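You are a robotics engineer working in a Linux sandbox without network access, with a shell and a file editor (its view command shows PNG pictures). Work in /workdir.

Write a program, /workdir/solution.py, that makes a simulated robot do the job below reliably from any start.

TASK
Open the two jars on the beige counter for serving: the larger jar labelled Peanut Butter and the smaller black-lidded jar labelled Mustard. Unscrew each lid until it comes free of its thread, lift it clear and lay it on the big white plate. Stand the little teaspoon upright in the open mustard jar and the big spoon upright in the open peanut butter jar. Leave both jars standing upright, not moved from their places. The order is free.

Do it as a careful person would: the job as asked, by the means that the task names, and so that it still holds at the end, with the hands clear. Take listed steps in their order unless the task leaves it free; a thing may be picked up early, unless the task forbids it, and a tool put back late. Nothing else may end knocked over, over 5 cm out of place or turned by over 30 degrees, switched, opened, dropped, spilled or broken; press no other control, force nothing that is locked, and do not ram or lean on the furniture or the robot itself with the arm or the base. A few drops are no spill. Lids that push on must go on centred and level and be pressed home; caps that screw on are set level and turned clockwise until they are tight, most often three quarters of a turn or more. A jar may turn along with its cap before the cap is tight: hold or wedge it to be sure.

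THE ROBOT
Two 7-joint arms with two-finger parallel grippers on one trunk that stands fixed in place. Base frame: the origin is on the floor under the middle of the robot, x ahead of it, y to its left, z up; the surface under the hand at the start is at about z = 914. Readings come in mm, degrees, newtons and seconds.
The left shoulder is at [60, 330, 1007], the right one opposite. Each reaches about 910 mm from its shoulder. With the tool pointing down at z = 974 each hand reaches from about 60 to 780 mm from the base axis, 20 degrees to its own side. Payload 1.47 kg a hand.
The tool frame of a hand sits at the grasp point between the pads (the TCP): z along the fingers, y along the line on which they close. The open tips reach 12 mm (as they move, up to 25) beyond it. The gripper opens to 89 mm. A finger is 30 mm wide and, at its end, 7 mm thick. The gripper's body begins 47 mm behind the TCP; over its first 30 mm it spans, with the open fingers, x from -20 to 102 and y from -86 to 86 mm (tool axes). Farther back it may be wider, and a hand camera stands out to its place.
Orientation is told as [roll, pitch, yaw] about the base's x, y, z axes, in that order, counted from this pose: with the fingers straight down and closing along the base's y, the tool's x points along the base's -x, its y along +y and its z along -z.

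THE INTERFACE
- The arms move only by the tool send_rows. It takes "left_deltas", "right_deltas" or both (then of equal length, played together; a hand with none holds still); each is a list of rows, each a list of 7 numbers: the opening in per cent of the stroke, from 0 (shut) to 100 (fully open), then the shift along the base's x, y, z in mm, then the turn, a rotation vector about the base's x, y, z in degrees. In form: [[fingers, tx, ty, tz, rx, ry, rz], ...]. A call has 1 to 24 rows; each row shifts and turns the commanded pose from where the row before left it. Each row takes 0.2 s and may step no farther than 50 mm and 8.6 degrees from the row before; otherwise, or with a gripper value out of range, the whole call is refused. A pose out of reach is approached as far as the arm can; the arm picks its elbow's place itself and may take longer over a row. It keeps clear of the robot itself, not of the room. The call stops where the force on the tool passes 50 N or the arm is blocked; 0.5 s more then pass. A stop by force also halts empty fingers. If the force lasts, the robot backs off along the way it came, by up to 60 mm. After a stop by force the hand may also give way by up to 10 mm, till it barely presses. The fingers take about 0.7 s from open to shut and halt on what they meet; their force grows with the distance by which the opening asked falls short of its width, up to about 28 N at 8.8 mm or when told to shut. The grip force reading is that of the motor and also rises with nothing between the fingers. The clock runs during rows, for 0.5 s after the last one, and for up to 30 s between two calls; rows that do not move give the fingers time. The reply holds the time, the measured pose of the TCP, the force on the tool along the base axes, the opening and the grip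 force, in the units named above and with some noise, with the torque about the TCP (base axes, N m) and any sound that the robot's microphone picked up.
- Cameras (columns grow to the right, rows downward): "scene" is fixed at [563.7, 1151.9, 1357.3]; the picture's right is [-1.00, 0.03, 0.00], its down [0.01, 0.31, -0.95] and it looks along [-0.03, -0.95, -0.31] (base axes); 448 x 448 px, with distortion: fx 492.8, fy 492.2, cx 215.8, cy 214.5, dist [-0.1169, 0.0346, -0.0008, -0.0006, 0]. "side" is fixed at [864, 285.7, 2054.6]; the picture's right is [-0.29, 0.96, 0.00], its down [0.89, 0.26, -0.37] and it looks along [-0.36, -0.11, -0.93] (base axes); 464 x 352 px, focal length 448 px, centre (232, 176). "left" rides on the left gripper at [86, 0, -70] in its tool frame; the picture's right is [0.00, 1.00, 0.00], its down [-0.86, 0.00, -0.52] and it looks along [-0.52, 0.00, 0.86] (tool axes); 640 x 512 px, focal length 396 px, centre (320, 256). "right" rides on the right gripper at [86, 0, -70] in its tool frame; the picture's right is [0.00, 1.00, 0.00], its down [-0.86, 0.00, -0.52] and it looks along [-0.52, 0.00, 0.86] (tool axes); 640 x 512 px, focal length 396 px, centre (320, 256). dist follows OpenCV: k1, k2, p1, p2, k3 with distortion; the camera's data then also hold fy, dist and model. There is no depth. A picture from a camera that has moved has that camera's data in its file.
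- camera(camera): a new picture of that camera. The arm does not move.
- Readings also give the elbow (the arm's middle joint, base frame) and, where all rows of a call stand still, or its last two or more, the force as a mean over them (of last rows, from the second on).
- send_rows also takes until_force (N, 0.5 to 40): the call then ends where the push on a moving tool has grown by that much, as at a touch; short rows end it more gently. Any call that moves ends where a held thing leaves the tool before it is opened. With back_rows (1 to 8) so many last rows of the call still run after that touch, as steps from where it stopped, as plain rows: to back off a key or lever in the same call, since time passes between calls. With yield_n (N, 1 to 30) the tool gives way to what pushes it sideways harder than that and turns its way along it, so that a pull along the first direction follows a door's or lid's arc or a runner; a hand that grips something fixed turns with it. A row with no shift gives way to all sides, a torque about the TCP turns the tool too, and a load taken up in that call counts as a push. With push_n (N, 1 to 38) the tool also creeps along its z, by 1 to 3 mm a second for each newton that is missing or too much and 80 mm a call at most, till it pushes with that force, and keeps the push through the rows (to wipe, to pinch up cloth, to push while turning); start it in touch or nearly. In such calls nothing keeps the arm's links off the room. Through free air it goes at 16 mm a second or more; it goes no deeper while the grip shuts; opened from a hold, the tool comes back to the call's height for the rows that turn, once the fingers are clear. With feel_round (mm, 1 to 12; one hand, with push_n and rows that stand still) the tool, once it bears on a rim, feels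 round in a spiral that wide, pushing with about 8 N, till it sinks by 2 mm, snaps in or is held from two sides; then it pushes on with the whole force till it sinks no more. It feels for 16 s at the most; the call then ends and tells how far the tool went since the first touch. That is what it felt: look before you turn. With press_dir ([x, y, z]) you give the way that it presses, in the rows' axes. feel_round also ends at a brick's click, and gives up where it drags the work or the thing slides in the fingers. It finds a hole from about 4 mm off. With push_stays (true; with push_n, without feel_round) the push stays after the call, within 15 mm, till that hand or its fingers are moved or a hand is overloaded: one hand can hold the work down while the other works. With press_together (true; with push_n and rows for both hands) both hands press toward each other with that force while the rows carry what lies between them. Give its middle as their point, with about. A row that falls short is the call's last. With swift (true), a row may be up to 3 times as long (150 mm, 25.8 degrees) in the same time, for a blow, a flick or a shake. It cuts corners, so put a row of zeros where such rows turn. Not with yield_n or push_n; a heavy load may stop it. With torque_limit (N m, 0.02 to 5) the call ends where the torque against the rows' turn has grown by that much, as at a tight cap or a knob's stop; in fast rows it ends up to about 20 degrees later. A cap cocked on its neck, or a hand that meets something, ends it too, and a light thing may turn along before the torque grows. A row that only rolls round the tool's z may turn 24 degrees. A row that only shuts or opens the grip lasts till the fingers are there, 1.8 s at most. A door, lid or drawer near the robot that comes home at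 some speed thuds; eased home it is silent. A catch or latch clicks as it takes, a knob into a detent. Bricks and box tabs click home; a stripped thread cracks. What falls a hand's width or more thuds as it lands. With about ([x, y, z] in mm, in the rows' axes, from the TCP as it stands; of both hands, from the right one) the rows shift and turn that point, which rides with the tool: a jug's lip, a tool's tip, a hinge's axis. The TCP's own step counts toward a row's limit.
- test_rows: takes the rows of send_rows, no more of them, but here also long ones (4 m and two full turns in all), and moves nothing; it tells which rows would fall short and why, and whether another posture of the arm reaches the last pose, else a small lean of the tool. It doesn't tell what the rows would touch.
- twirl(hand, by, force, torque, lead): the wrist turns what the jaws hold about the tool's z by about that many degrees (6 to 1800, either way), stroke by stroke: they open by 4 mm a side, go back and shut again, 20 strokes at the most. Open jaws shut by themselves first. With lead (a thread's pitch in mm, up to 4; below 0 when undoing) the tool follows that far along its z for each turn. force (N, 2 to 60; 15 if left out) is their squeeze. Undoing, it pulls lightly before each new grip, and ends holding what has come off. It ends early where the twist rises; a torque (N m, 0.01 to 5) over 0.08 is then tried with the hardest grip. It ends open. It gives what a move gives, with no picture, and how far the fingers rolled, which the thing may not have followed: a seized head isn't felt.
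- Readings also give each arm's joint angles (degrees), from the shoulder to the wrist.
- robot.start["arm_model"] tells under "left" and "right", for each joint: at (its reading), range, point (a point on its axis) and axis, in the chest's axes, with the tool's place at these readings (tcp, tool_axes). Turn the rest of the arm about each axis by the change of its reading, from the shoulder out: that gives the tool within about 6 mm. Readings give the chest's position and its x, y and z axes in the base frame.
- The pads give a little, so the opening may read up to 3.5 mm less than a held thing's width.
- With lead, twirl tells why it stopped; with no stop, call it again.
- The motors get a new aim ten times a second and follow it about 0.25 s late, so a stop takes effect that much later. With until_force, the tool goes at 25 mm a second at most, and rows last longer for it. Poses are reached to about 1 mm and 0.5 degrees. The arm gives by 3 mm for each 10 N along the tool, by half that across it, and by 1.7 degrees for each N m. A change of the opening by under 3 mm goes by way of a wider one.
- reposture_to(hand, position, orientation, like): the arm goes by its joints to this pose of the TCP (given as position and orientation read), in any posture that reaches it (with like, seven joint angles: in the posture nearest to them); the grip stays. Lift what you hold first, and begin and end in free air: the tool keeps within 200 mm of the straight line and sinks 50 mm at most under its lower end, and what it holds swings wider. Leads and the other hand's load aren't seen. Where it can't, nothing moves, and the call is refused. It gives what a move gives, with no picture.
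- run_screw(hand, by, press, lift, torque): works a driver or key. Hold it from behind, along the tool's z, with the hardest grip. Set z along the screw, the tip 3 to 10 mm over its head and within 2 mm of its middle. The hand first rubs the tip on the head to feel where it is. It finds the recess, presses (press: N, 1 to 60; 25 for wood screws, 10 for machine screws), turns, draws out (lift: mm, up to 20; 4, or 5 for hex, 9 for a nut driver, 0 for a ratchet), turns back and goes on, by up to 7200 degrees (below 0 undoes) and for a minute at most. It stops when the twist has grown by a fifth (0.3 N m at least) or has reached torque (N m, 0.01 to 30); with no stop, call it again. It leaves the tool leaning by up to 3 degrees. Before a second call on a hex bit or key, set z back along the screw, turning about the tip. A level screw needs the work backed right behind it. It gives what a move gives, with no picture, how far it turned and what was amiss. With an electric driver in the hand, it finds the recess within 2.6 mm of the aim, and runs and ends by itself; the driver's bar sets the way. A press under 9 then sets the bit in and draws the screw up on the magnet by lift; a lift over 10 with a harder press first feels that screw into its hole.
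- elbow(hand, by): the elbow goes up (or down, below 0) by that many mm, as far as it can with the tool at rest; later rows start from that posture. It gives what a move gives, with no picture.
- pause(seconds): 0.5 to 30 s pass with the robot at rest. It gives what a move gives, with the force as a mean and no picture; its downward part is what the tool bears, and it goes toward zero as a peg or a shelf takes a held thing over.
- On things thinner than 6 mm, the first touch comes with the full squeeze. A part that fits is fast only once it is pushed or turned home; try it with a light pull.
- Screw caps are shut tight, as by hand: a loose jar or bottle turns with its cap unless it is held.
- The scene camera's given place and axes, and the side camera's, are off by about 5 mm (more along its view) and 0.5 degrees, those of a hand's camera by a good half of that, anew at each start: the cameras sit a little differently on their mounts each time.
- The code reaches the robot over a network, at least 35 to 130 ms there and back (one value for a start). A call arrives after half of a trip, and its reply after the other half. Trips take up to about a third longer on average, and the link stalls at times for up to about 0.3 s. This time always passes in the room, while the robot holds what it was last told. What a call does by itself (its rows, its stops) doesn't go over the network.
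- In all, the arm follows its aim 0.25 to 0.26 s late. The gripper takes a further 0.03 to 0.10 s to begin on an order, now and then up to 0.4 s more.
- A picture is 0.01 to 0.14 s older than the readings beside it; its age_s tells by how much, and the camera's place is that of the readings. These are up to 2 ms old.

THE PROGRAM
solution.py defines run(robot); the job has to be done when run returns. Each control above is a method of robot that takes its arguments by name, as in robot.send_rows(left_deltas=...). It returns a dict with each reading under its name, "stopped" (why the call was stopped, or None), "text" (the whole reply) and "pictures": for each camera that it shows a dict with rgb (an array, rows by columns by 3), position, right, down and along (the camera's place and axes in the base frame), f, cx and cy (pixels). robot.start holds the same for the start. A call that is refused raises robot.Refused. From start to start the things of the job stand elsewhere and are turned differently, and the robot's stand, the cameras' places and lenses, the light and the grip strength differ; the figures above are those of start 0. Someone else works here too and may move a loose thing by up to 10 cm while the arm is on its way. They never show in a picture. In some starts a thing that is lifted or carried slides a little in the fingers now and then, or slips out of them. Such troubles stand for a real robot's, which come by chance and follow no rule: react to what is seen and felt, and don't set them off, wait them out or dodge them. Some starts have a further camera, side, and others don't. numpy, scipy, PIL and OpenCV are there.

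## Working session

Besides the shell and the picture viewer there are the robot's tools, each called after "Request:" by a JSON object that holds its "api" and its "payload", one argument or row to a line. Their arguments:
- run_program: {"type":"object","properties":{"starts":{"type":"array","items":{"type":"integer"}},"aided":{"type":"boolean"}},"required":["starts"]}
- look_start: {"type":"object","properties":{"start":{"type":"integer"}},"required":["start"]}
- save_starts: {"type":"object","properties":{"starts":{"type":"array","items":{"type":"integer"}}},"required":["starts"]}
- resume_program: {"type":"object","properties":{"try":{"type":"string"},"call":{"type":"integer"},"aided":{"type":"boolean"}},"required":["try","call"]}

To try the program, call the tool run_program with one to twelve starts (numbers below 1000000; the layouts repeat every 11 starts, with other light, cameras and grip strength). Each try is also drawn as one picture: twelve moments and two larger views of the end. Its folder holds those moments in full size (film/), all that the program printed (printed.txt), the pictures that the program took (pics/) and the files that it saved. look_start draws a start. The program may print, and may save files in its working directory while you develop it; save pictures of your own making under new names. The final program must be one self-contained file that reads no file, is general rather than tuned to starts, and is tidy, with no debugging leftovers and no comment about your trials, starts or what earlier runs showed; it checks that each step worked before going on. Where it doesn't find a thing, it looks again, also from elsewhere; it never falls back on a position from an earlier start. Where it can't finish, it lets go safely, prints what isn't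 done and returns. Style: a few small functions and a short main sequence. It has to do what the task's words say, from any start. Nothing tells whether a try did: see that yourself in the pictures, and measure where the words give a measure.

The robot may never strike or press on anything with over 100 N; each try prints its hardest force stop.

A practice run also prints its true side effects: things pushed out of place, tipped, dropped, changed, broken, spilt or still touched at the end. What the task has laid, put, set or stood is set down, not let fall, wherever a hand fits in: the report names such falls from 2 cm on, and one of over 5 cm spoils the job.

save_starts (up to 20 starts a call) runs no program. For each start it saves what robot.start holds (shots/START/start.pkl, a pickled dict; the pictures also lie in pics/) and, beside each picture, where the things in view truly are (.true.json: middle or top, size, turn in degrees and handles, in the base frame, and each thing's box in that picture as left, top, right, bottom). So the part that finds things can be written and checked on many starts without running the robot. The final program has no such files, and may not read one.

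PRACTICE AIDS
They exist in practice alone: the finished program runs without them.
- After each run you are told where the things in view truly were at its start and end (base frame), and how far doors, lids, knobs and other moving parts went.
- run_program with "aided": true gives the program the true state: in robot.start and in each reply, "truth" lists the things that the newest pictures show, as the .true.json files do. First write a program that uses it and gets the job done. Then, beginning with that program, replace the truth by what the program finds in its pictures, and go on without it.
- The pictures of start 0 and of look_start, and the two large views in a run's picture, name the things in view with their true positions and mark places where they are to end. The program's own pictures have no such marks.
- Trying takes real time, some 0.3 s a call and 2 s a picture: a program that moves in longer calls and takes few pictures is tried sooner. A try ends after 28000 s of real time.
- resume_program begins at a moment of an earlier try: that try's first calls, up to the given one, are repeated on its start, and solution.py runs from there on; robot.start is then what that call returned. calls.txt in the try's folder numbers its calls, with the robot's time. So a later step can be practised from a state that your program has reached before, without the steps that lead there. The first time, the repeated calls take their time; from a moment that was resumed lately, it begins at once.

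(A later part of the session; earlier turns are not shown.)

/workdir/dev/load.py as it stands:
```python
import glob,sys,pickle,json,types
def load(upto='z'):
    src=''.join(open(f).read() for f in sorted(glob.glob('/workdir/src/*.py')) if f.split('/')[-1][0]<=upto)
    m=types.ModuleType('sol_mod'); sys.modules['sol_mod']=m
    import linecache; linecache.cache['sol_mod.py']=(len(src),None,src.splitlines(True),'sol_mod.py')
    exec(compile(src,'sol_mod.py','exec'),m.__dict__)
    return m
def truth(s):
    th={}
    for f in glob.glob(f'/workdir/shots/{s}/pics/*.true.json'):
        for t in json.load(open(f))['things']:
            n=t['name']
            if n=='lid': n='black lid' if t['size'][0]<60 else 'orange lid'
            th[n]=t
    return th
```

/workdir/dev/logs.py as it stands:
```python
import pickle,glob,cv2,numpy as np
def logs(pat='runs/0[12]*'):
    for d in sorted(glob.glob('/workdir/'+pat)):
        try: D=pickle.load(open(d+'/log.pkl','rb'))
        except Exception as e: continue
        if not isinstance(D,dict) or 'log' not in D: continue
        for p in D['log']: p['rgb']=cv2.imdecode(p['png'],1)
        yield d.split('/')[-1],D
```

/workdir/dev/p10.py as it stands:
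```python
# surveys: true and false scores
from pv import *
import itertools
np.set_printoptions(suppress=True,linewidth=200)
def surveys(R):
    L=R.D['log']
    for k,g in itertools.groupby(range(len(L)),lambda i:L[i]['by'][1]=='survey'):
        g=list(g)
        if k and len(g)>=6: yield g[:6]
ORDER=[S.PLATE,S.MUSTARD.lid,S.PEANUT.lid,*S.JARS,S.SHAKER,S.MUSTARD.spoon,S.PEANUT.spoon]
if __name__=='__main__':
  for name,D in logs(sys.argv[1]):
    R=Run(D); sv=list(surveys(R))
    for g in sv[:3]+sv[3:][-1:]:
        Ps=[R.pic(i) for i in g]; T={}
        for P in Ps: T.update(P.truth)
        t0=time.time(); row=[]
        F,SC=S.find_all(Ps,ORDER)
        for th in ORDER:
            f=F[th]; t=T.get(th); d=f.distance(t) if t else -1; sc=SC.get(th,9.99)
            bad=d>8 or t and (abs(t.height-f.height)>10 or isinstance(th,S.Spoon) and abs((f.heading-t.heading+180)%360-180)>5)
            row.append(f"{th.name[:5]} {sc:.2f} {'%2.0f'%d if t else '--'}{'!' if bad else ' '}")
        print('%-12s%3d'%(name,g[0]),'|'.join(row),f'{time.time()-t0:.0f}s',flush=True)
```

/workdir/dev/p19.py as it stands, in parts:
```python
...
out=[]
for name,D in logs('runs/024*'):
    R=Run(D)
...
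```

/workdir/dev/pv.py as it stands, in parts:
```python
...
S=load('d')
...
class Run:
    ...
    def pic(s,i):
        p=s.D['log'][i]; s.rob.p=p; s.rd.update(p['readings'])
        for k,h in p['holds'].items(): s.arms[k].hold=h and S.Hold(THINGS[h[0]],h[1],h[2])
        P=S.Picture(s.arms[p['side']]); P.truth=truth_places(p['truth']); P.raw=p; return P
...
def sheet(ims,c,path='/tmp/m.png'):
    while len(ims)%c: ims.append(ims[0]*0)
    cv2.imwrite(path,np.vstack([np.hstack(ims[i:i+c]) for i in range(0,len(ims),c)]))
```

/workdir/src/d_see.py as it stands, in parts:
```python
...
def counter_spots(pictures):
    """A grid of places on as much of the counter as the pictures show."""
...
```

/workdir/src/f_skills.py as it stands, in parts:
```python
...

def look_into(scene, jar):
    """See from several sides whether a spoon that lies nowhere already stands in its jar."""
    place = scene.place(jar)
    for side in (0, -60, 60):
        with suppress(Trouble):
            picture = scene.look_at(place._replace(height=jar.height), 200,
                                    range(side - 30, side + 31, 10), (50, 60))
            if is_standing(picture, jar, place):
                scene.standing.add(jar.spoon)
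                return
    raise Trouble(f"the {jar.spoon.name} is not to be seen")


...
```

```bash
cd /workdir; ls runs | sed 's/_start.*//' | uniq -c | awk '{printf "%s(%s) ",$2,$1}'; echo; for f in e3 e4 exp; do echo "## $f"; head -c 1800 dev/$f.py; done; for d in runs/023_start0 runs/023_start2 runs/022* runs/021*; do echo "== $d"; cut -c1-170 $d/printed.txt | tail -12; done 2>/dev/null | head -90
```

```text
002(1) 003(1) 004(1) 005(1) 006(1) 007(1) 008(1) 009(1) 010(1) 011(1) 012(1) 013(1) 014(1) 015(1) 016(3) 017(2) 018(1) 019(1) 020(1) 021(6) 022(4) 023(12) 024(11) 025(1) 026(1) 027(1) 028(1) 029(1) 030(1) 031(1) 032(1) 033(1) 034(1) 035(1) 036(1) 037(1) 038(4) 039(3) 040(11) 041(3) 
## e3
def run(robot):
    scene=Scene(robot); scene.survey(); sp=MUSTARD.spoon; rng=np.random.default_rng(int(scene.arms[0].pose[0,3]))
    variants=[(-37,0,0,0),(-37,0,1.2,0),(-37,5.3,1.2,0),(-33,0,0,0),(-33,5.3,1.2,0),(-33,0,1.2,0),(-33,4.5,1.2,-8),(-33,0,1.2,-8)]
    def hold_of(middle,beta):
        g=aim(180,90+beta)@shift(z=-tip_reach(18))
        low=apply(g,np.array([(x,0,tip_reach(18)) for x in(-15,15)]))[:,2].min()
        return Hold(sp,shift(middle,0,-low)@g,8)
    plan=best([p for arm in scene.arms for p in plans_at(arm,hold_of(-35,0),{scene.place(sp):0},scene.posts(sp))],'x'); arm=plan.arm
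    scene.go_to(plan); home=scene.place(sp)
    def tr():
        o=robot.camera(camera=arm.side); t=[t for t in o['truth'] if t['name']=='teaspoon']; return t[0] if t else None
    for rep in range(2):
      for v in variants:
        middle,opening,press,beta=v
        t=tr()
        if t is None: print('lost'); return
        pl=Place(t['centre'][0]+rng.normal(0,1.2),t['centre'][1]+rng.normal(0,1.2),0,t['yaw']+rng.normal(0,1.5))
        h=hold_of(middle,beta); g=pl.frame@h.grip
        arm.opening=26; arm.follow([shift(z=40)@g,shift(z=6)@g]); arm.follow([shift(z=-4)@g],speed=20,until_force=3)
        z0=arm.pose[2,3]-g[2,3]
        if press: arm.follow([shift(z=-press)@arm.commanded])
        g0=arm.grip(opening); F=arm.reading('wrist_force')[2]; ff=arm.reading('finger_force')
        s1=arm.follow([shift(z=130)@g],speed=70); g1=arm.gap
        s2=arm.follow([shift(z=170)@g@turn('y',-40),shift(z=130)@g],speed=150,spin=42); g2=arm.gap
        t2=tr()
        print(v,'from',t['tilt'],'z0 %.1f F %.1f ff %.0f gaps'%(z0,F,ff),g0,g1,g2,'tilt',t2 and t2['tilt'],'z %.1f'%(t2['centre'][2]-arm.pose[2,3]+g[2,3]-COUNTER) if t2 else '',(s1 or s2 or '')[:60],flush=True)
        hg=home.f## e4
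def run(robot):
    scene=Scene(robot); scene.survey()
    def hold_of(sp,middle,beta):
        g=aim(180,90+beta)@shift(z=-tip_reach(18))
        low=apply(g,np.array([(x,0,tip_reach(18)) for x in(-15,15)]))[:,2].min()
        return Hold(sp,shift(middle,0,-low)@g,8)
    for sp,name,h,w in ((MUSTARD.spoon,'teaspoon',hold_of(MUSTARD.spoon,-34,0),8.6),(PEANUT.spoon,'spoon',hold_of(PEANUT.spoon,5,0),0)):
        pl=[p for arm in scene.arms for p in plans_at(arm,h,{scene.place(sp):0},scene.posts(sp))]
        if not pl: print('no plan',name); continue
        plan=best(pl,'x'); arm=plan.arm; scene.go_to(plan)
        def tr():
            o=robot.camera(camera=arm.side); t=[t for t in o['truth'] if t['name']==name]; return t[0] if t else None
        def inhand():
            t=[t for t in arm.readings['truth'] if t['name']==name]
            if not t: return '?'
            t=t[0]; P=np.linalg.inv(arm.pose@np.linalg.inv(h.grip))
            return '%.0f,%.0f,%.0f/%d/%.0f/%.1f'%(*(apply(P,np.array([t['centre']]))[0]-(0,0,.05*sp.length)),t['tilt'],(t['yaw']+math.degrees(math.atan2(P[1,0],P[0,0]))+180)%360-180,arm.gap)
        for rep in range(2):
            t=tr()
            if t is None: print('lost'); break
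            pl=Place(*t['centre'][:2],0,t['yaw']); g=pl.frame@h.grip
            if pl.distance(scene.place(sp))>5: print('MOVED',scene.place(sp),pl)
            arm.opening=26; arm.follow([shift(z=40)@g,shift(z=6)@g]); arm.follow([shift(z=-4)@g],speed=20,until_force=3)
            if w:
                arm.grip(w+4); arm.grip(w-2.2)
            else: arm.grip(0)
            ff=[arm.reading('finger_force')]; arm.rest(); ff.append(arm.reading('finger_force'))
            out=[]
            for P in [shift(z=100)@g]+[shift(-60,0,160)@g@turn('y',0),shift(-20,30,120)@g]*## exp
def setup(robot):
    if 'arm_model' not in robot.start:
        robot.start.update(ST0)
    rd=dict(robot.start); rd.update(robot.pause(seconds=0.5))
    L=Arm(robot,'left',rd); R=Arm(robot,'right',rd); L.other=R; R.other=L
    return L,R
def T(a,n): return [(t['name'][:4],t['centre'],t['yaw'],t['tilt'],t['foot_top_z']) for t in a.readings['truth'] if t['name'].startswith(n)]
def show(a,tag=''):
    d=a.readings; h=a.side
    print(tag,'t',d['time'],h,d[h+'_position'],d[h+'_orientation'],'F',d[h+'_wrist_force'],'M',d[h+'_moment'],'gap',d[h+'_finger_gap'],d[h+'_finger_force'],'stop',(d['stopped'] or '')[:90],flush=True)
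def goto(a,pose,posts):
    p=plans_for(a,{0:(0,[pose])},posts,a.gap,40)[0]; travel(a,p.joints[0],posts)
def cam(a):
    o=a.robot.camera(camera=a.side); a.readings['truth']=o['truth']; return o['pictures'][a.side]
== runs/023_start0
teaspoon from 0 ff [7. 8. 8.] 0,-0,-1/1/0/8.7 0,-0,-0/1/-0/8.7 0,0,-0/1/0/8.7 0,-0,-1/1/-0/8.7 1,0,0/1/0/8.7 -0,-0,-0/1/-0/8.7 1,0,-1/1/0/8.7 1,-1,-1/2/-0/8.7 1,0,-1/2/0/
teaspoon from 5 ff [7. 7. 7.] -1,-1,0/5/0/9.0 -1,-1,-1/5/0/9.0
spoon from 0 ff [28. 28. 28.] -0,0,-1/1/-0/7.5 0,1,-1/1/0/7.5 1,0,-1/1/0/7.5
spoon from 0 ff [28. 28. 28.] -0,-0,-1/1/0/7.4 0,0,-0/1/-0/7.4 -0,0,-1/1/0/7.4 -0,-0,-1/1/-0/7.4 0,-0,-1/1/0/7.4 -0,-1,-0/0/0/7.4 0,0,-1/0/0/7.4
== runs/023_start2
teaspoon from 0 ff [7. 8. 7.] 0,-1,-0/2/-0/9.2 0,0,-0/2/-0/9.2
teaspoon from 5 ff [6. 6. 6.] -1,-0,-1/5/-0/8.6 -1,-0,-0/5/-0/8.6
spoon from 0 ff [28. 28. 28.] 1,0,-1/1/0/7.6 1,-0,-1/0/-0/7.6 1,0,-1/1/0/7.6 0,0,-1/1/-0/7.6 1,0,-0/1/0/7.6 1,-0,-0/1/-0/7.6 1,1,-1/1/0/7.6 0,1,-1/1/0/7.6
spoon from 0 ff [28. 28. 28.] 1,-1,-1/0/-1/7.5 1,1,-0/1/-1/7.5 1,-1,-1/1/-1/7.5 0,0,-1/1/-1/7.5
== runs/022_start12
(-33, 5.3, 1.2, 0) from 18 z0 0.0 F 1.6 ff 21 gaps 8.8 2.8 2.8 tilt 92 z 6.0 
(-33, 0, 1.2, 0) from 13 z0 0.4 F 3.1 ff 29 gaps 8.7 8.7 8.7 tilt 13 z 7.4 
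(-33, 4.5, 1.2, -8) from 13 z0 0.3 F 3.3 ff 22 gaps 7.9 2.8 2.8 tilt 87 z 8.0 
(-33, 0, 1.2, -8) from 18 z0 0.2 F 3.8 ff 28 gaps 7.8 3.0 3.0 tilt 91 z 5.7 
(-37, 0, 0, 0) from 18 z0 0.1 F 2.3 ff 28 gaps 7.8 7.9 2.8 tilt 93 z 6.7 
(-37, 0, 1.2, 0) from 18 z0 0.2 F 2.2 ff 27 gaps 8.7 3.0 3.0 tilt 92 z 6.3 
(-37, 5.3, 1.2, 0) from 13 z0 0.1 F 3.2 ff 19 gaps 8.5 8.5 8.5 tilt 14 z 7.8 
(-33, 0, 0, 0) from 13 z0 0.3 F 0.7 ff 28 gaps 8.8 8.8 8.8 tilt 14 z 6.8 
(-33, 5.3, 1.2, 0) from 13 z0 0.4 F 2.8 ff 20 gaps 9.0 9.0 9.0 tilt 11 z 6.2 
(-33, 0, 1.2, 0) from 13 z0 0.2 F 2.4 ff 28 gaps 8.6 8.6 8.6 tilt 12 z 6.1 
(-33, 4.5, 1.2, -8) from 13 z0 0.2 F 3.0 ff 21 gaps 7.8 2.9 2.9 tilt 87 z 6.3 
(-33, 0, 1.2, -8) from 13 z0 0.1 F 2.9 ff 28 gaps 7.9 2.8 2.8 tilt 87 z 8.4 
== runs/022_start3
(-33, 0, 1.2, 0) from 18 z0 0.3 F 3.0 ff 28 gaps 8.9 2.8 2.8 tilt 92 z 8.4 
(-33, 4.5, 1.2, -8) from 5 z0 0.5 F 3.7 ff 21 gaps 8.0 8.0 8.0 tilt 5 z 6.7 
(-33, 0, 1.2, -8) from 5 z0 0.2 F 3.1 ff 28 gaps 7.9 7.9 7.9 tilt 5 z 7.3 
(-37, 0, 0, 0) from 5 z0 0.4 F 0.1 ff 28 gaps 8.8 2.9 2.9 tilt 95 z 4.7 
(-37, 0, 1.2, 0) from 18 z0 0.2 F 2.7 ff 28 gaps 9.2 3.1 3.1 tilt 88 z 6.5 
(-37, 5.3, 1.2, 0) from 13 z0 0.1 F 3.0 ff 11 gaps 8.8 8.8 8.8 tilt 13 z 7.5 
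(-33, 0, 0, 0) from 13 z0 0.1 F 1.2 ff 28 gaps 8.5 8.5 8.5 tilt 14 z 7.7 
(-33, 5.3, 1.2, 0) from 13 z0 0.2 F 4.0 ff 21 gaps 8.9 8.9 8.9 tilt 12 z 7.2 
(-33, 0, 1.2, 0) from 13 z0 0.1 F 1.5 ff 28 gaps 9.1 3.1 3.1 tilt 86 z 8.5 
   STOP right stopped in row 2 (right hand): the held thing left the tool; the commanded pose is now the measured one [ 394.7 -334.9 1075.6]
(-33, 4.5, 1.2, -8) from 13 z0 0.1 F 2.6 ff 22 gaps 8.0 8.0 4.0 tilt 176 z -126.8 stopped in row 2 (right hand): the held thing left the tool;
(-33, 0, 1.2, -8) from 176 z0 0.3 F 2.9 ff 28 gaps 8.4 8.4 8.4 tilt 176 z 7.5 
== runs/022_start4
(-33, 0, 1.2, -8) from 13 z0 -0.1 F 3.1 ff 28 gaps 8.0 2.8 2.8 tilt 87 z 8.1 
   STOP left stopped in row 6 (left hand): the force on the tool passed its limit at 50 N (the readings are from after the stop); the commanded pose is now the measured o
   STOP left stopped in row 6 (left hand): the force on the tool passed its limit at 50 N (the readings are from after the stop); the commanded pose is now the measured o
(-37, 0, 0, 0) from 13 z0 0.2 F 0.1 ff 28 gaps 8.8 8.8 2.7 tilt 86 z 6.4 
(-37, 0, 1.2, 0) from 13 z0 0.2 F 2.5 ff 28 gaps 8.7 8.7 3.1 tilt 86 z 7.0 
(-37, 5.3, 1.2, 0) from 18 z0 0.3 F 2.4 ff 20 gaps 8.8 3.0 3.0 tilt 92 z 6.1 
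(-33, 0, 0, 0) from 18 z0 0.2 F 0.3 ff 28 gaps 8.8 8.8 2.8 tilt 91 z 5.0 
(-33, 5.3, 1.2, 0) from 0 z0 0.2 F 2.6 ff 20 gaps 8.8 8.8 8.8 tilt 4 z 7.2 
(-33, 0, 1.2, 0) from 5 z0 0.0 F 2.9 ff 28 gaps 8.7 8.7 8.7 tilt 6 z 7.5 
(-33, 4.5, 1.2, -8) from 0 z0 0.5 F 3.6 ff 22 gaps 8.2 8.2 8.2 tilt 1 z 6.9 
(-33, 0, 1.2, -8) from 0 z0 0.2 F 2.6 ff 28 gaps 8.1 8.1 8.1 tilt 3 z 6.4 
   STOP left stopped in row 6 (left hand): the force on the tool passed its limit at 52 N (the readings are from after the stop); the commanded pose is now the measured o
== runs/022_start7
(-33, 5.3, 1.2, 0) from 13 z0 0.3 F 3.1 ff 7 gaps 8.5 8.5 8.5 tilt 15 z 2.1 
(-33, 0, 1.2, 0) from 0 z0 0.4 F 2.8 ff 28 gaps 8.7 8.7 8.7 tilt 0 z 6.7 
(-33, 4.5, 1.2, -8) from 0 z0 -0.0 F 3.0 ff 9 gaps 8.1 8.1 8.1 tilt 0 z 7.3 
(-33, 0, 1.2, -8) from 0 z0 0.2 F 2.7 ff 27 gaps 7.7 7.7 7.7 tilt 1 z 6.5 
(-37, 0, 0, 0) from 0 z0 0.2 F -0.2 ff 28 gaps 8.7 8.7 8.7 tilt 5 z 7.2 
(-37, 0, 1.2, 0) from 13 z0 0.0 F 3.4 ff 28 gaps 9.0 9.0 3.0 tilt 89 z 4.3 
(-37, 5.3, 1.2, 0) from 13 z0 0.3 F 2.9 ff 9 gaps 8.8 8.8 8.8 tilt 12 z 6.5 
(-33, 0, 0, 0) from 13 z0 0.0 F 0.2 ff 28 gaps 8.9 8.9 8.9 tilt 14 z 6.7 
(-33, 5.3, 1.2, 0) from 13 z0 0.2 F 1.8 ff 20 gaps 9.0 9.0 9.0 tilt 12 z 7.1 
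(-33, 0, 1.2, 0) from 13 z0 0.2 F 3.1 ff 27 gaps 8.9 3.0 3.0 tilt 87 z 8.5 
(-33, 4.5, 1.2, -8) from 13 z0 0.1 F 1.7 ff 8 gaps 8.0 7.8 7.8 tilt 20 z 6.9 
(-33, 0, 1.2, -8) from 18 z0 -0.0 F 2.4 ff 28 gaps 7.6 2.6 2.6 tilt 91 z 8.6 
== runs/021_start10
[205] lay_lid right ->  cpu 0.4 z 1033.9 gap 86.3
[220] pick_up <right [732.0, -381.0, 0.0, 168.0] merit -8.6><right [630.0, -360.0, 0.0, 168.0] merit -5.8> hold teaspoon ->  cpu 0.2 
[231] put_down right [630.0, -360.0, 0.0, 168.0] ->  cpu 0.1 z 1031.5 gap 88.7
[231] shift_spoon mustard jar ->  cpu 1.8 
[244] pick_up <right [630.0, -360.0, 0.0, 168.0] merit -1.1> hold teaspoon ->  cpu 0.2 
   in hand off [-0.1  0.1  0.6] tilt 90
   stands [([376.0, -161.0, 985.0], 99)]
[270] stand_spoon mustard jar right ->  cpu 0.9 z 1058.6 gap 88.7
[287] pick_up <left [640.0, 327.0, 0.0, 54.0] merit -5.7> hold big spoon ->  cpu 0.2 
   in hand off [ 0.4 -0.2  0.6] tilt 90
   stands [([499.0, 179.0, 1011.0], 82)]
[313] stand_spoon peanut butter jar left ->  cpu 0.6 z 1079.7 gap 88.8
== runs/021_start12
[283] pick_up  <left [801.0, 497.0, 0.0, -90.0] merit -19.1><left [695.0, 480.0, 0.0, -45.0] merit -10.3> hold big spoon !! Trouble('the left hand has no proper hold of t
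[283] shift_spoon  peanut butter jar  !! Trouble('the left hand has no proper hold of the big spoon')
Trouble: the left hand has no proper hold of the big spoon.
[301] recover  ->  cpu 0.6 
[318] pick_up <left [703.0, 510.0, 0.0, -79.0] merit -9.1><left [630.0, 480.0, 0.0, -79.0] merit -5.2> hold big spoon ->  cpu 0.1 
[328] put_down left [630.0, 480.0, 0.0, -79.0] ->  cpu 0.1 z 1030.1 gap 88.7
[328] shift_spoon peanut butter jar ->  cpu 0.9 
[342] pick_up <left [629.0, 481.0, 0.0, -78.0] merit -0.8> hold big spoon ->  cpu 0.1 
   REFUSED left [-17.  12.  -6.  91.   4.  40.  28.] [  6.  -5.   1. 138.  11. -43.  -8.] it found no way there; nothing moved
   in hand off [-0.5 -0.1  0.3] tilt 91
   stands [([679.0, 297.0, 1011.0], 82)]
[372] stand_spoon peanut butter jar left ->  cpu 0.7 z 1081.7 gap 88.8
== runs/021_start3
   swing off right [ 11.  -3.   5. 140.   2. -47.  -1.] [113. -54. -77.  -6.  29. -18. -77.]
```

```bash
cd /workdir; tail -n 14 dev/e4.py; for d in runs/023_*; do echo "== $d"; grep -E "spoon from|lost|STOP|MOVED" $d/printed.txt | awk '{ if ($1=="STOP"||$1=="MOVED"||$1=="lost") print "      " substr($0,1,110); else print "   ",$1,$3,$5,$6,$7,"n=",NF-7, $(NF-1), $NF}'; done
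```

```text
            pl=Place(*t['centre'][:2],0,t['yaw']); g=pl.frame@h.grip
            if pl.distance(scene.place(sp))>5: print('MOVED',scene.place(sp),pl)
            arm.opening=26; arm.follow([shift(z=40)@g,shift(z=6)@g]); arm.follow([shift(z=-4)@g],speed=20,until_force=3)
            if w:
                arm.grip(w+4); arm.grip(w-2.2)
            else: arm.grip(0)
            ff=[arm.reading('finger_force')]; arm.rest(); ff.append(arm.reading('finger_force'))
            out=[]
            for P in [shift(z=100)@g]+[shift(-60,0,160)@g@turn('y',0),shift(-20,30,120)@g]*5:
                s=arm.follow([P],speed=60); out.append(inhand())
                if s: break
            ff.append(arm.reading('finger_force'))
            print(name,'from',t['tilt'],'ff',np.round(ff),*[o for i,o in enumerate(out) if i in(0,len(out)-1) or o.split('/')[1:3]!=out[i-1].split('/')[1:3] or max(abs(float(a)-float(b)) for a,b in zip(o.split('/')[0].split(','),out[i-1].split('/')[0].split(',')))>1],flush=True)
            arm.follow([shift(z=25)@g]); arm.follow([shift(z=-2)@g],speed=20,until_force=3); arm.grip(30); arm.follow([shift(z=90)@g]); arm.grip(OPEN)
== runs/023_start0
    teaspoon 0 [7. 8. 8.] n= 10 1,0,-1/2/0/8.7 -0,-0,-1/2/-0/8.7
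    teaspoon 5 [7. 7. 7.] n= 2 -1,-1,0/5/0/9.0 -1,-1,-1/5/0/9.0
    spoon 0 [28. 28. 28.] n= 3 0,1,-1/1/0/7.5 1,0,-1/1/0/7.5
    spoon 0 [28. 28. 28.] n= 7 -0,-1,-0/0/0/7.4 0,0,-1/0/0/7.4
== runs/023_start11
    teaspoon 0 [7. 7. 8.] n= 3 0,1,0/2/0/8.7 0,-1,-0/2/0/8.7
    teaspoon 5 [5. 5. 5.] n= 5 -0,-1,-1/6/0/8.9 -0,-0,-1/6/0/8.9
    spoon 0 [28. 28. 28.] n= 10 2,0,-1/1/0/7.5 2,-0,-1/1/-0/7.5
    spoon 0 [23. 23. 23.] n= 11 109,-14,-158/17/-3/0.0 66,12,-119/17/-3/0.0
== runs/023_start13
    teaspoon 0 [0. 0. 0.] n= 11 8,30,-160/0/7/5.4 43,68,-118/0/7/5.4
      MOVED Place(x=630.0, y=-485.0, height=0, heading=171.0) Place(x=558.0, y=-516.0, height=0, heading=178.0)
         STOP right stopped in row 6 (right hand): the held thing left the tool; the commanded pose is now the measu
    teaspoon 0 [7. 7. 0.] n= 4 -0,0,-1/3/-0/8.9 20,20,-123/0/1/6.0
    spoon 0 [28. 28. 28.] n= 7 -1,0,-1/1/0/7.4 -0,0,-1/1/-0/7.4
    spoon 0 [28. 28. 28.] n= 3 -1,-0,-0/1/0/7.5 0,-0,-1/1/0/7.5
== runs/023_start14
         STOP right stopped in row 8 (right hand): the held thing left the tool; the commanded pose is now the measu
    teaspoon 0 [8. 7. 0.] n= 2 -0,-0,0/1/-0/8.7 75,-5,-1066/0/48/5.5
      MOVED Place(x=419.0, y=-318.0, height=0, heading=35.0) Place(x=441.0, y=-285.0, height=0, heading=83.0)
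    teaspoon 0 [0. 0. 0.] n= 11 13,-58,-1073/0/-0/5.4 -20,-23,-1033/0/-0/5.4
    spoon 0 [28. 28. 28.] n= 3 -1,-0,-1/1/0/7.7 -1,-1,-1/1/0/7.7
    spoon 0 [28. 28. 27.] n= 4 1,-0,-1/3/0/7.5 1,-1,-1/3/0/7.5
== runs/023_start15
    teaspoon 0 [8. 8. 8.] n= 2 -0,1,-0/0/0/8.6 0,0,-0/0/0/8.6
    teaspoon 0 [7. 7. 7.] n= 2 -0,-0,0/0/-1/8.7 0,-0,0/0/-1/8.7
    spoon 0 [28. 28. 28.] n= 4 0,1,-0/4/0/7.8 -0,1,-1/4/-0/7.8
    spoon 4 [29. 28. 28.] n= 3 0,0,-1/3/0/7.6 0,1,-1/3/0/7.6
== runs/023_start17
    teaspoon 0 [8. 8. 8.] n= 2 -1,0,0/0/-0/8.6 -0,0,-1/0/-0/8.6
    teaspoon 0 [18. 18. 18.] n= 2 -0,-0,-0/1/-1/8.8 -1,-1,-0/1/-1/8.8
    spoon 0 [28. 28. 28.] n= 2 0,-0,-1/0/-1/7.4 1,-0,-2/0/-1/7.4
    spoon 0 [28. 28. 28.] n= 2 -1,0,-1/1/-0/7.6 0,0,-1/1/-0/7.6
== runs/023_start2
    teaspoon 0 [7. 8. 7.] n= 2 0,-1,-0/2/-0/9.2 0,0,-0/2/-0/9.2
    teaspoon 5 [6. 6. 6.] n= 2 -1,-0,-1/5/-0/8.6 -1,-0,-0/5/-0/8.6
    spoon 0 [28. 28. 28.] n= 8 1,1,-1/1/0/7.6 0,1,-1/1/0/7.6
    spoon 0 [28. 28. 28.] n= 4 1,-1,-1/1/-1/7.5 0,0,-1/1/-1/7.5
== runs/023_start3
    teaspoon 0 [8. 7. 8.] n= 10 0,-0,-1/2/0/8.6 -0,1,-1/2/0/8.6
    teaspoon 5 [8. 8. 8.] n= 5 -0,-0,-1/6/0/8.6 -0,0,-1/6/0/8.6
    spoon 0 [23. 22. 23.] n= 11 133,6,-160/4/2/0.0 89,-16,-120/4/2/0.0
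      MOVED Place(x=517.0, y=549.0, height=0, heading=10.0) Place(x=585.0, y=585.0, height=0, heading=5.0)
    spoon 0 [28. 28. 28.] n= 2 0,0,-1/1/-0/7.5 0,-0,-1/1/-0/7.5
== runs/023_start4
    teaspoon 0 [8. 8. 8.] n= 7 -0,1,-1/1/-0/8.7 -0,0,-0/1/0/8.7
    teaspoon 0 [7. 8. 8.] n= 6 0,0,-1/0/-0/8.9 0,-0,0/0/-0/8.9
    spoon 0 [28. 28. 28.] n= 2 1,0,-0/0/0/7.7 0,0,-1/0/0/7.7
    spoon 0 [28. 29. 28.] n= 5 0,0,-1/1/0/7.5 -0,0,-1/1/0/7.5
== runs/023_start6
    teaspoon 0 [7. 7. 8.] n= 3 -0,-1,-1/3/-0/9.1 0,-0,-0/3/-0/9.1
    teaspoon 5 [6. 7. 7.] n= 2 0,0,-0/5/-0/9.0 -0,-0,-0/5/-0/9.0
    spoon 0 [23. 23. 23.] n= 11 110,72,-161/14/1/0.0 83,31,-120/14/1/0.0
      MOVED Place(x=555.0, y=311.0, height=0, heading=-18.0) Place(x=622.0, y=345.0, height=0, heading=-17.0)
    spoon 14 [28. 28. 28.] n= 3 1,-0,-1/14/-2/7.6 1,-1,-0/14/-2/7.6
== runs/023_start8
    teaspoon 0 [8. 7. 8.] n= 2 -0,-0,-1/1/-0/8.5 -0,-0,-0/1/-0/8.5
    teaspoon 0 [8. 8. 8.] n= 2 0,0,-1/1/-1/8.7 -0,0,-0/1/-1/8.7
    spoon 0 [28. 29. 28.] n= 5 -0,-0,-0/1/-0/7.7 0,-0,-0/1/-0/7.7
    spoon 0 [28. 28. 28.] n= 3 1,-0,-1/1/-0/7.4 1,-0,-1/1/-0/7.4
== runs/023_start9
    teaspoon 0 [7. 7. 6.] n= 4 -1,-0,-1/1/-0/8.8 -1,-0,-0/1/0/8.8
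    teaspoon 0 [7. 7. 7.] n= 3 0,-0,-2/2/-1/8.6 1,-0,-2/2/-1/8.6
    spoon 0 [28. 28. 28.] n= 2 -1,0,-1/1/-0/7.4 0,0,-1/1/-0/7.4
    spoon 0 [28. 28. 28.] n= 2 -0,0,-1/0/-0/7.9 -0,0,-1/0/-0/7.9
```

```bash
cd /workdir/dev; export OMP_NUM_THREADS=1 OPENBLAS_NUM_THREADS=1; cat > p20.py <<'EOF'
from pv import *
ims=[]
for name,D in logs('runs/041_start102'):
    for i,p in enumerate(D['log']):
        if 'look_into' in p['by'] or p['by'][0]=='pick_up' and 35<i<45:
            im=cv2.resize(p['rgb'][...,::-1],None,fx=.75,fy=.75,interpolation=cv2.INTER_AREA); cv2.putText(im,f'102 {i}',(4,18),0,.6,(0,0,255),2); ims.append(im)
for name,D in logs('runs/041_start103'):
    for i in (30,):
        p=D['log'][i]; im=cv2.resize(p['rgb'][...,::-1],None,fx=.75,fy=.75,interpolation=cv2.INTER_AREA); cv2.putText(im,f'103 {i}',(4,18),0,.6,(0,0,255),2); ims.append(im)
sheet(ims,4)
from p10 import surveys
for name,D in logs('runs/024*'):
    R=Run(D); g=next(surveys(R)); Ps=[R.pic(i) for i in g]; T={}
    for P in Ps: T.update(P.truth)
    sp=S.counter_spots(Ps); hull=cv2.convexHull(np.float32(sp[:,:2]))
    print(name,'near x',[int(sp[np.abs(sp[:,1]-y)<3,0].min(initial=9999)) for y in(-450,-300,0,300,450)],'y',sp[:,1].min(),sp[:,1].max(),'far',sp[:,0].max(),{t.name[:5]:round(cv2.pointPolygonTest(hull,tuple(map(float,p[:2])),True)) for t,p in T.items() if t in S.JARS or isinstance(t,S.Spoon)})
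EOF
python p20.py
```

```text
024_start0 near x [286, 286, 286, 286, 286] y -654.0 798.0 far 1030.0 {'peanu': 235, 'musta': 121, 'teasp': 201, 'big s': 317}
024_start1 near x [330, 330, 330, 330, 330] y -702.0 794.0 far 1030.0 {'peanu': 321, 'musta': 93, 'teasp': 235, 'big s': 229}
024_start10 near x [286, 282, 282, 278, 278] y -750.0 794.0 far 1030.0 {'peanu': 209, 'musta': 87, 'teasp': 298, 'big s': 364}
024_start2 near x [286, 286, 286, 286, 286] y -702.0 794.0 far 1030.0 {'peanu': 65, 'musta': 106, 'teasp': 217, 'big s': 250}
024_start3 near x [374, 374, 370, 370, 370] y -650.0 790.0 far 1030.0 {'peanu': 177, 'musta': 271, 'teasp': 46, 'big s': 144}
024_start4 near x [358, 358, 358, 358, 358] y -654.0 794.0 far 1030.0 {'peanu': 206, 'musta': 175, 'teasp': 215, 'big s': 163}
024_start5 near x [374, 374, 370, 366, 366] y -650.0 790.0 far 1030.0 {'peanu': 165, 'musta': 84, 'teasp': 248, 'big s': 258}
024_start6 near x [266, 266, 266, 266, 266] y -602.0 790.0 far 1030.0 {'peanu': 245, 'musta': 186, 'teasp': 296, 'big s': 289}
024_start7 near x [338, 338, 334, 334, 334] y -654.0 794.0 far 1030.0 {'peanu': 65, 'musta': 51, 'teasp': 238, 'big s': 242}
024_start8 near x [278, 274, 274, 270, 266] y -790.0 794.0 far 1030.0 {'peanu': 328, 'musta': 201, 'teasp': 170, 'big s': 345}
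024_start9 near x [334, 334, 330, 330, 330] y -706.0 794.0 far 1030.0 {'peanu': 47, 'musta': 254, 'teasp': 280, 'big s': 192}
```

View /tmp/m.png

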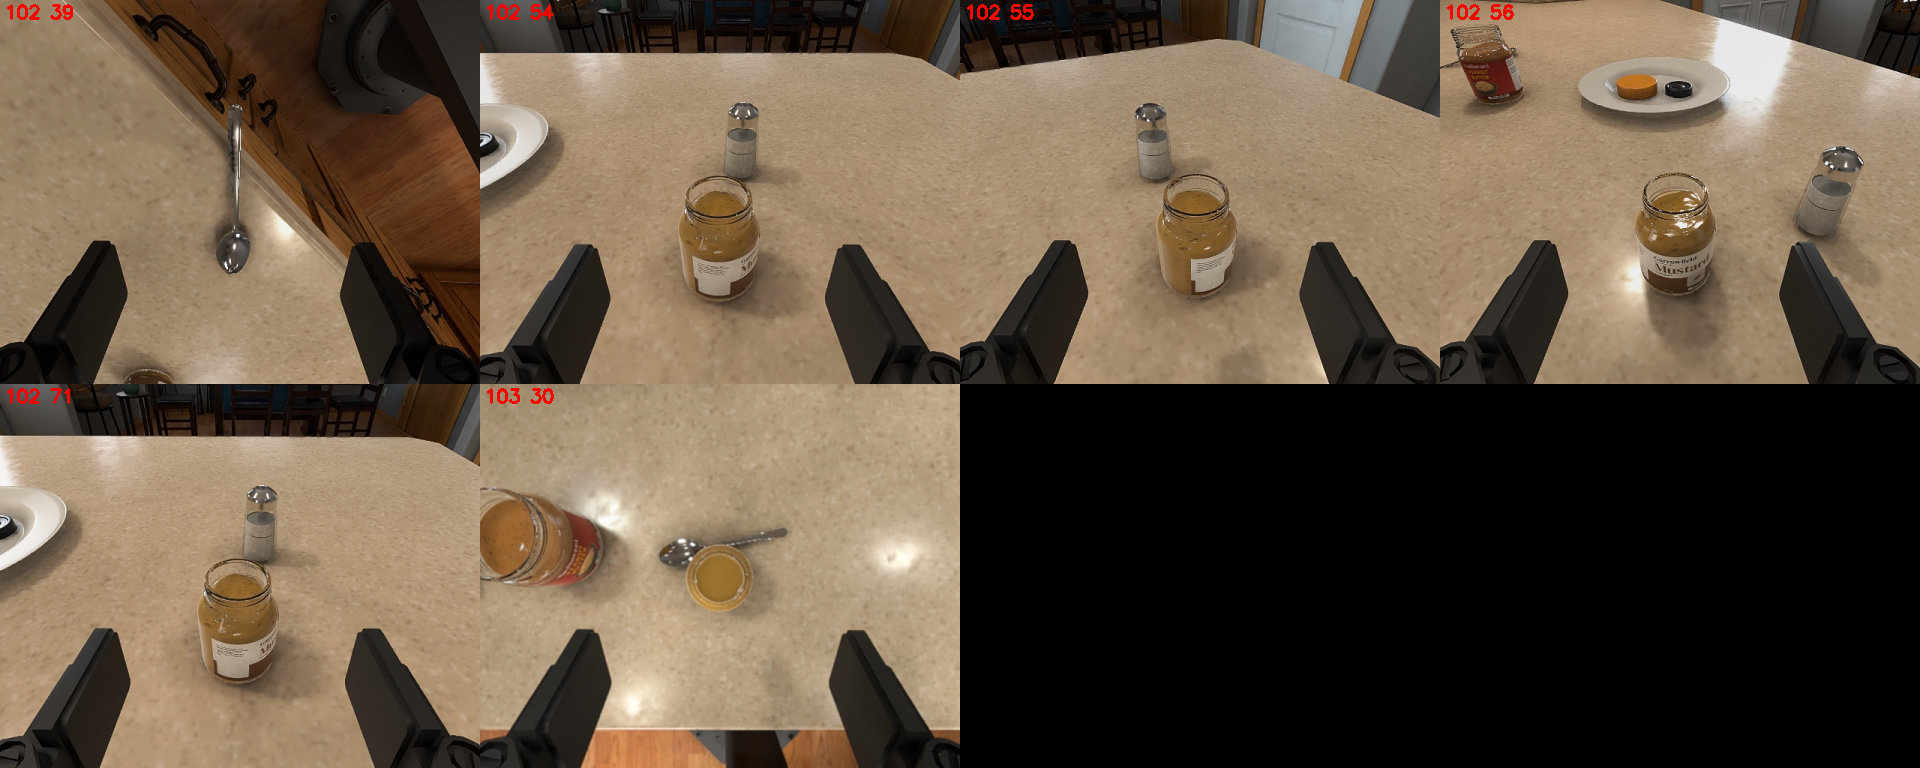

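```bash
cd /workdir; ls; ls dev bak src; wc -l src/*; cat dev/build.sh
```

```text
__pycache__
bak
dev
pics
runs
shots
solution.py
src
src_v1
start0
bak:
solution_040.py
src_040
src_before_wiring

dev:
a.png
aided.py
b.png
body.py
build.sh
e1.py
e2.py
e3.py
e4.py
exp.py
fake.py
jarwatch.py
kin.py
lay.py
lib0.py
load.py
logpics.py
logs.py
m0.png
m1.png
m2.png
m3.png
mont.py
ov.py
ov2.py
ov3.py
ov4.py
p1.py
p10.py
p11.py
p12.py
p13.py
p14.py
p15.py
p16.py
p17.py
p18.py
p19.py
p2.py
p20.py
p3.py
p4.py
p5.py
p6.py
p7.py
p8.py
p9.py
plantest.py
pv.py
sheet.py
showlog.py
spoonviews.pkl
st0.py
t1.py
t2.py
trace.py

src:
a_head.py
b_arm.py
c_plan.py
d_see.py
e_scene.py
f_skills.py
g_main.py
  131 src/a_head.py
  211 src/b_arm.py
  228 src/c_plan.py
  283 src/d_see.py
  111 src/e_scene.py
  371 src/f_skills.py
   68 src/g_main.py
 1403 total
#!/bin/bash
# build.sh UPTO_LETTER [extra files...]  -> solution.py
u=$1; shift
out=/workdir/solution.py; : > $out
for f in /workdir/src/*.py; do b=$(basename $f); [[ ! "${b:0:1}" > "$u" ]] && cat $f >> $out; done
for f in "$@"; do cat $f >> $out; done
python -m py_compile $out
```

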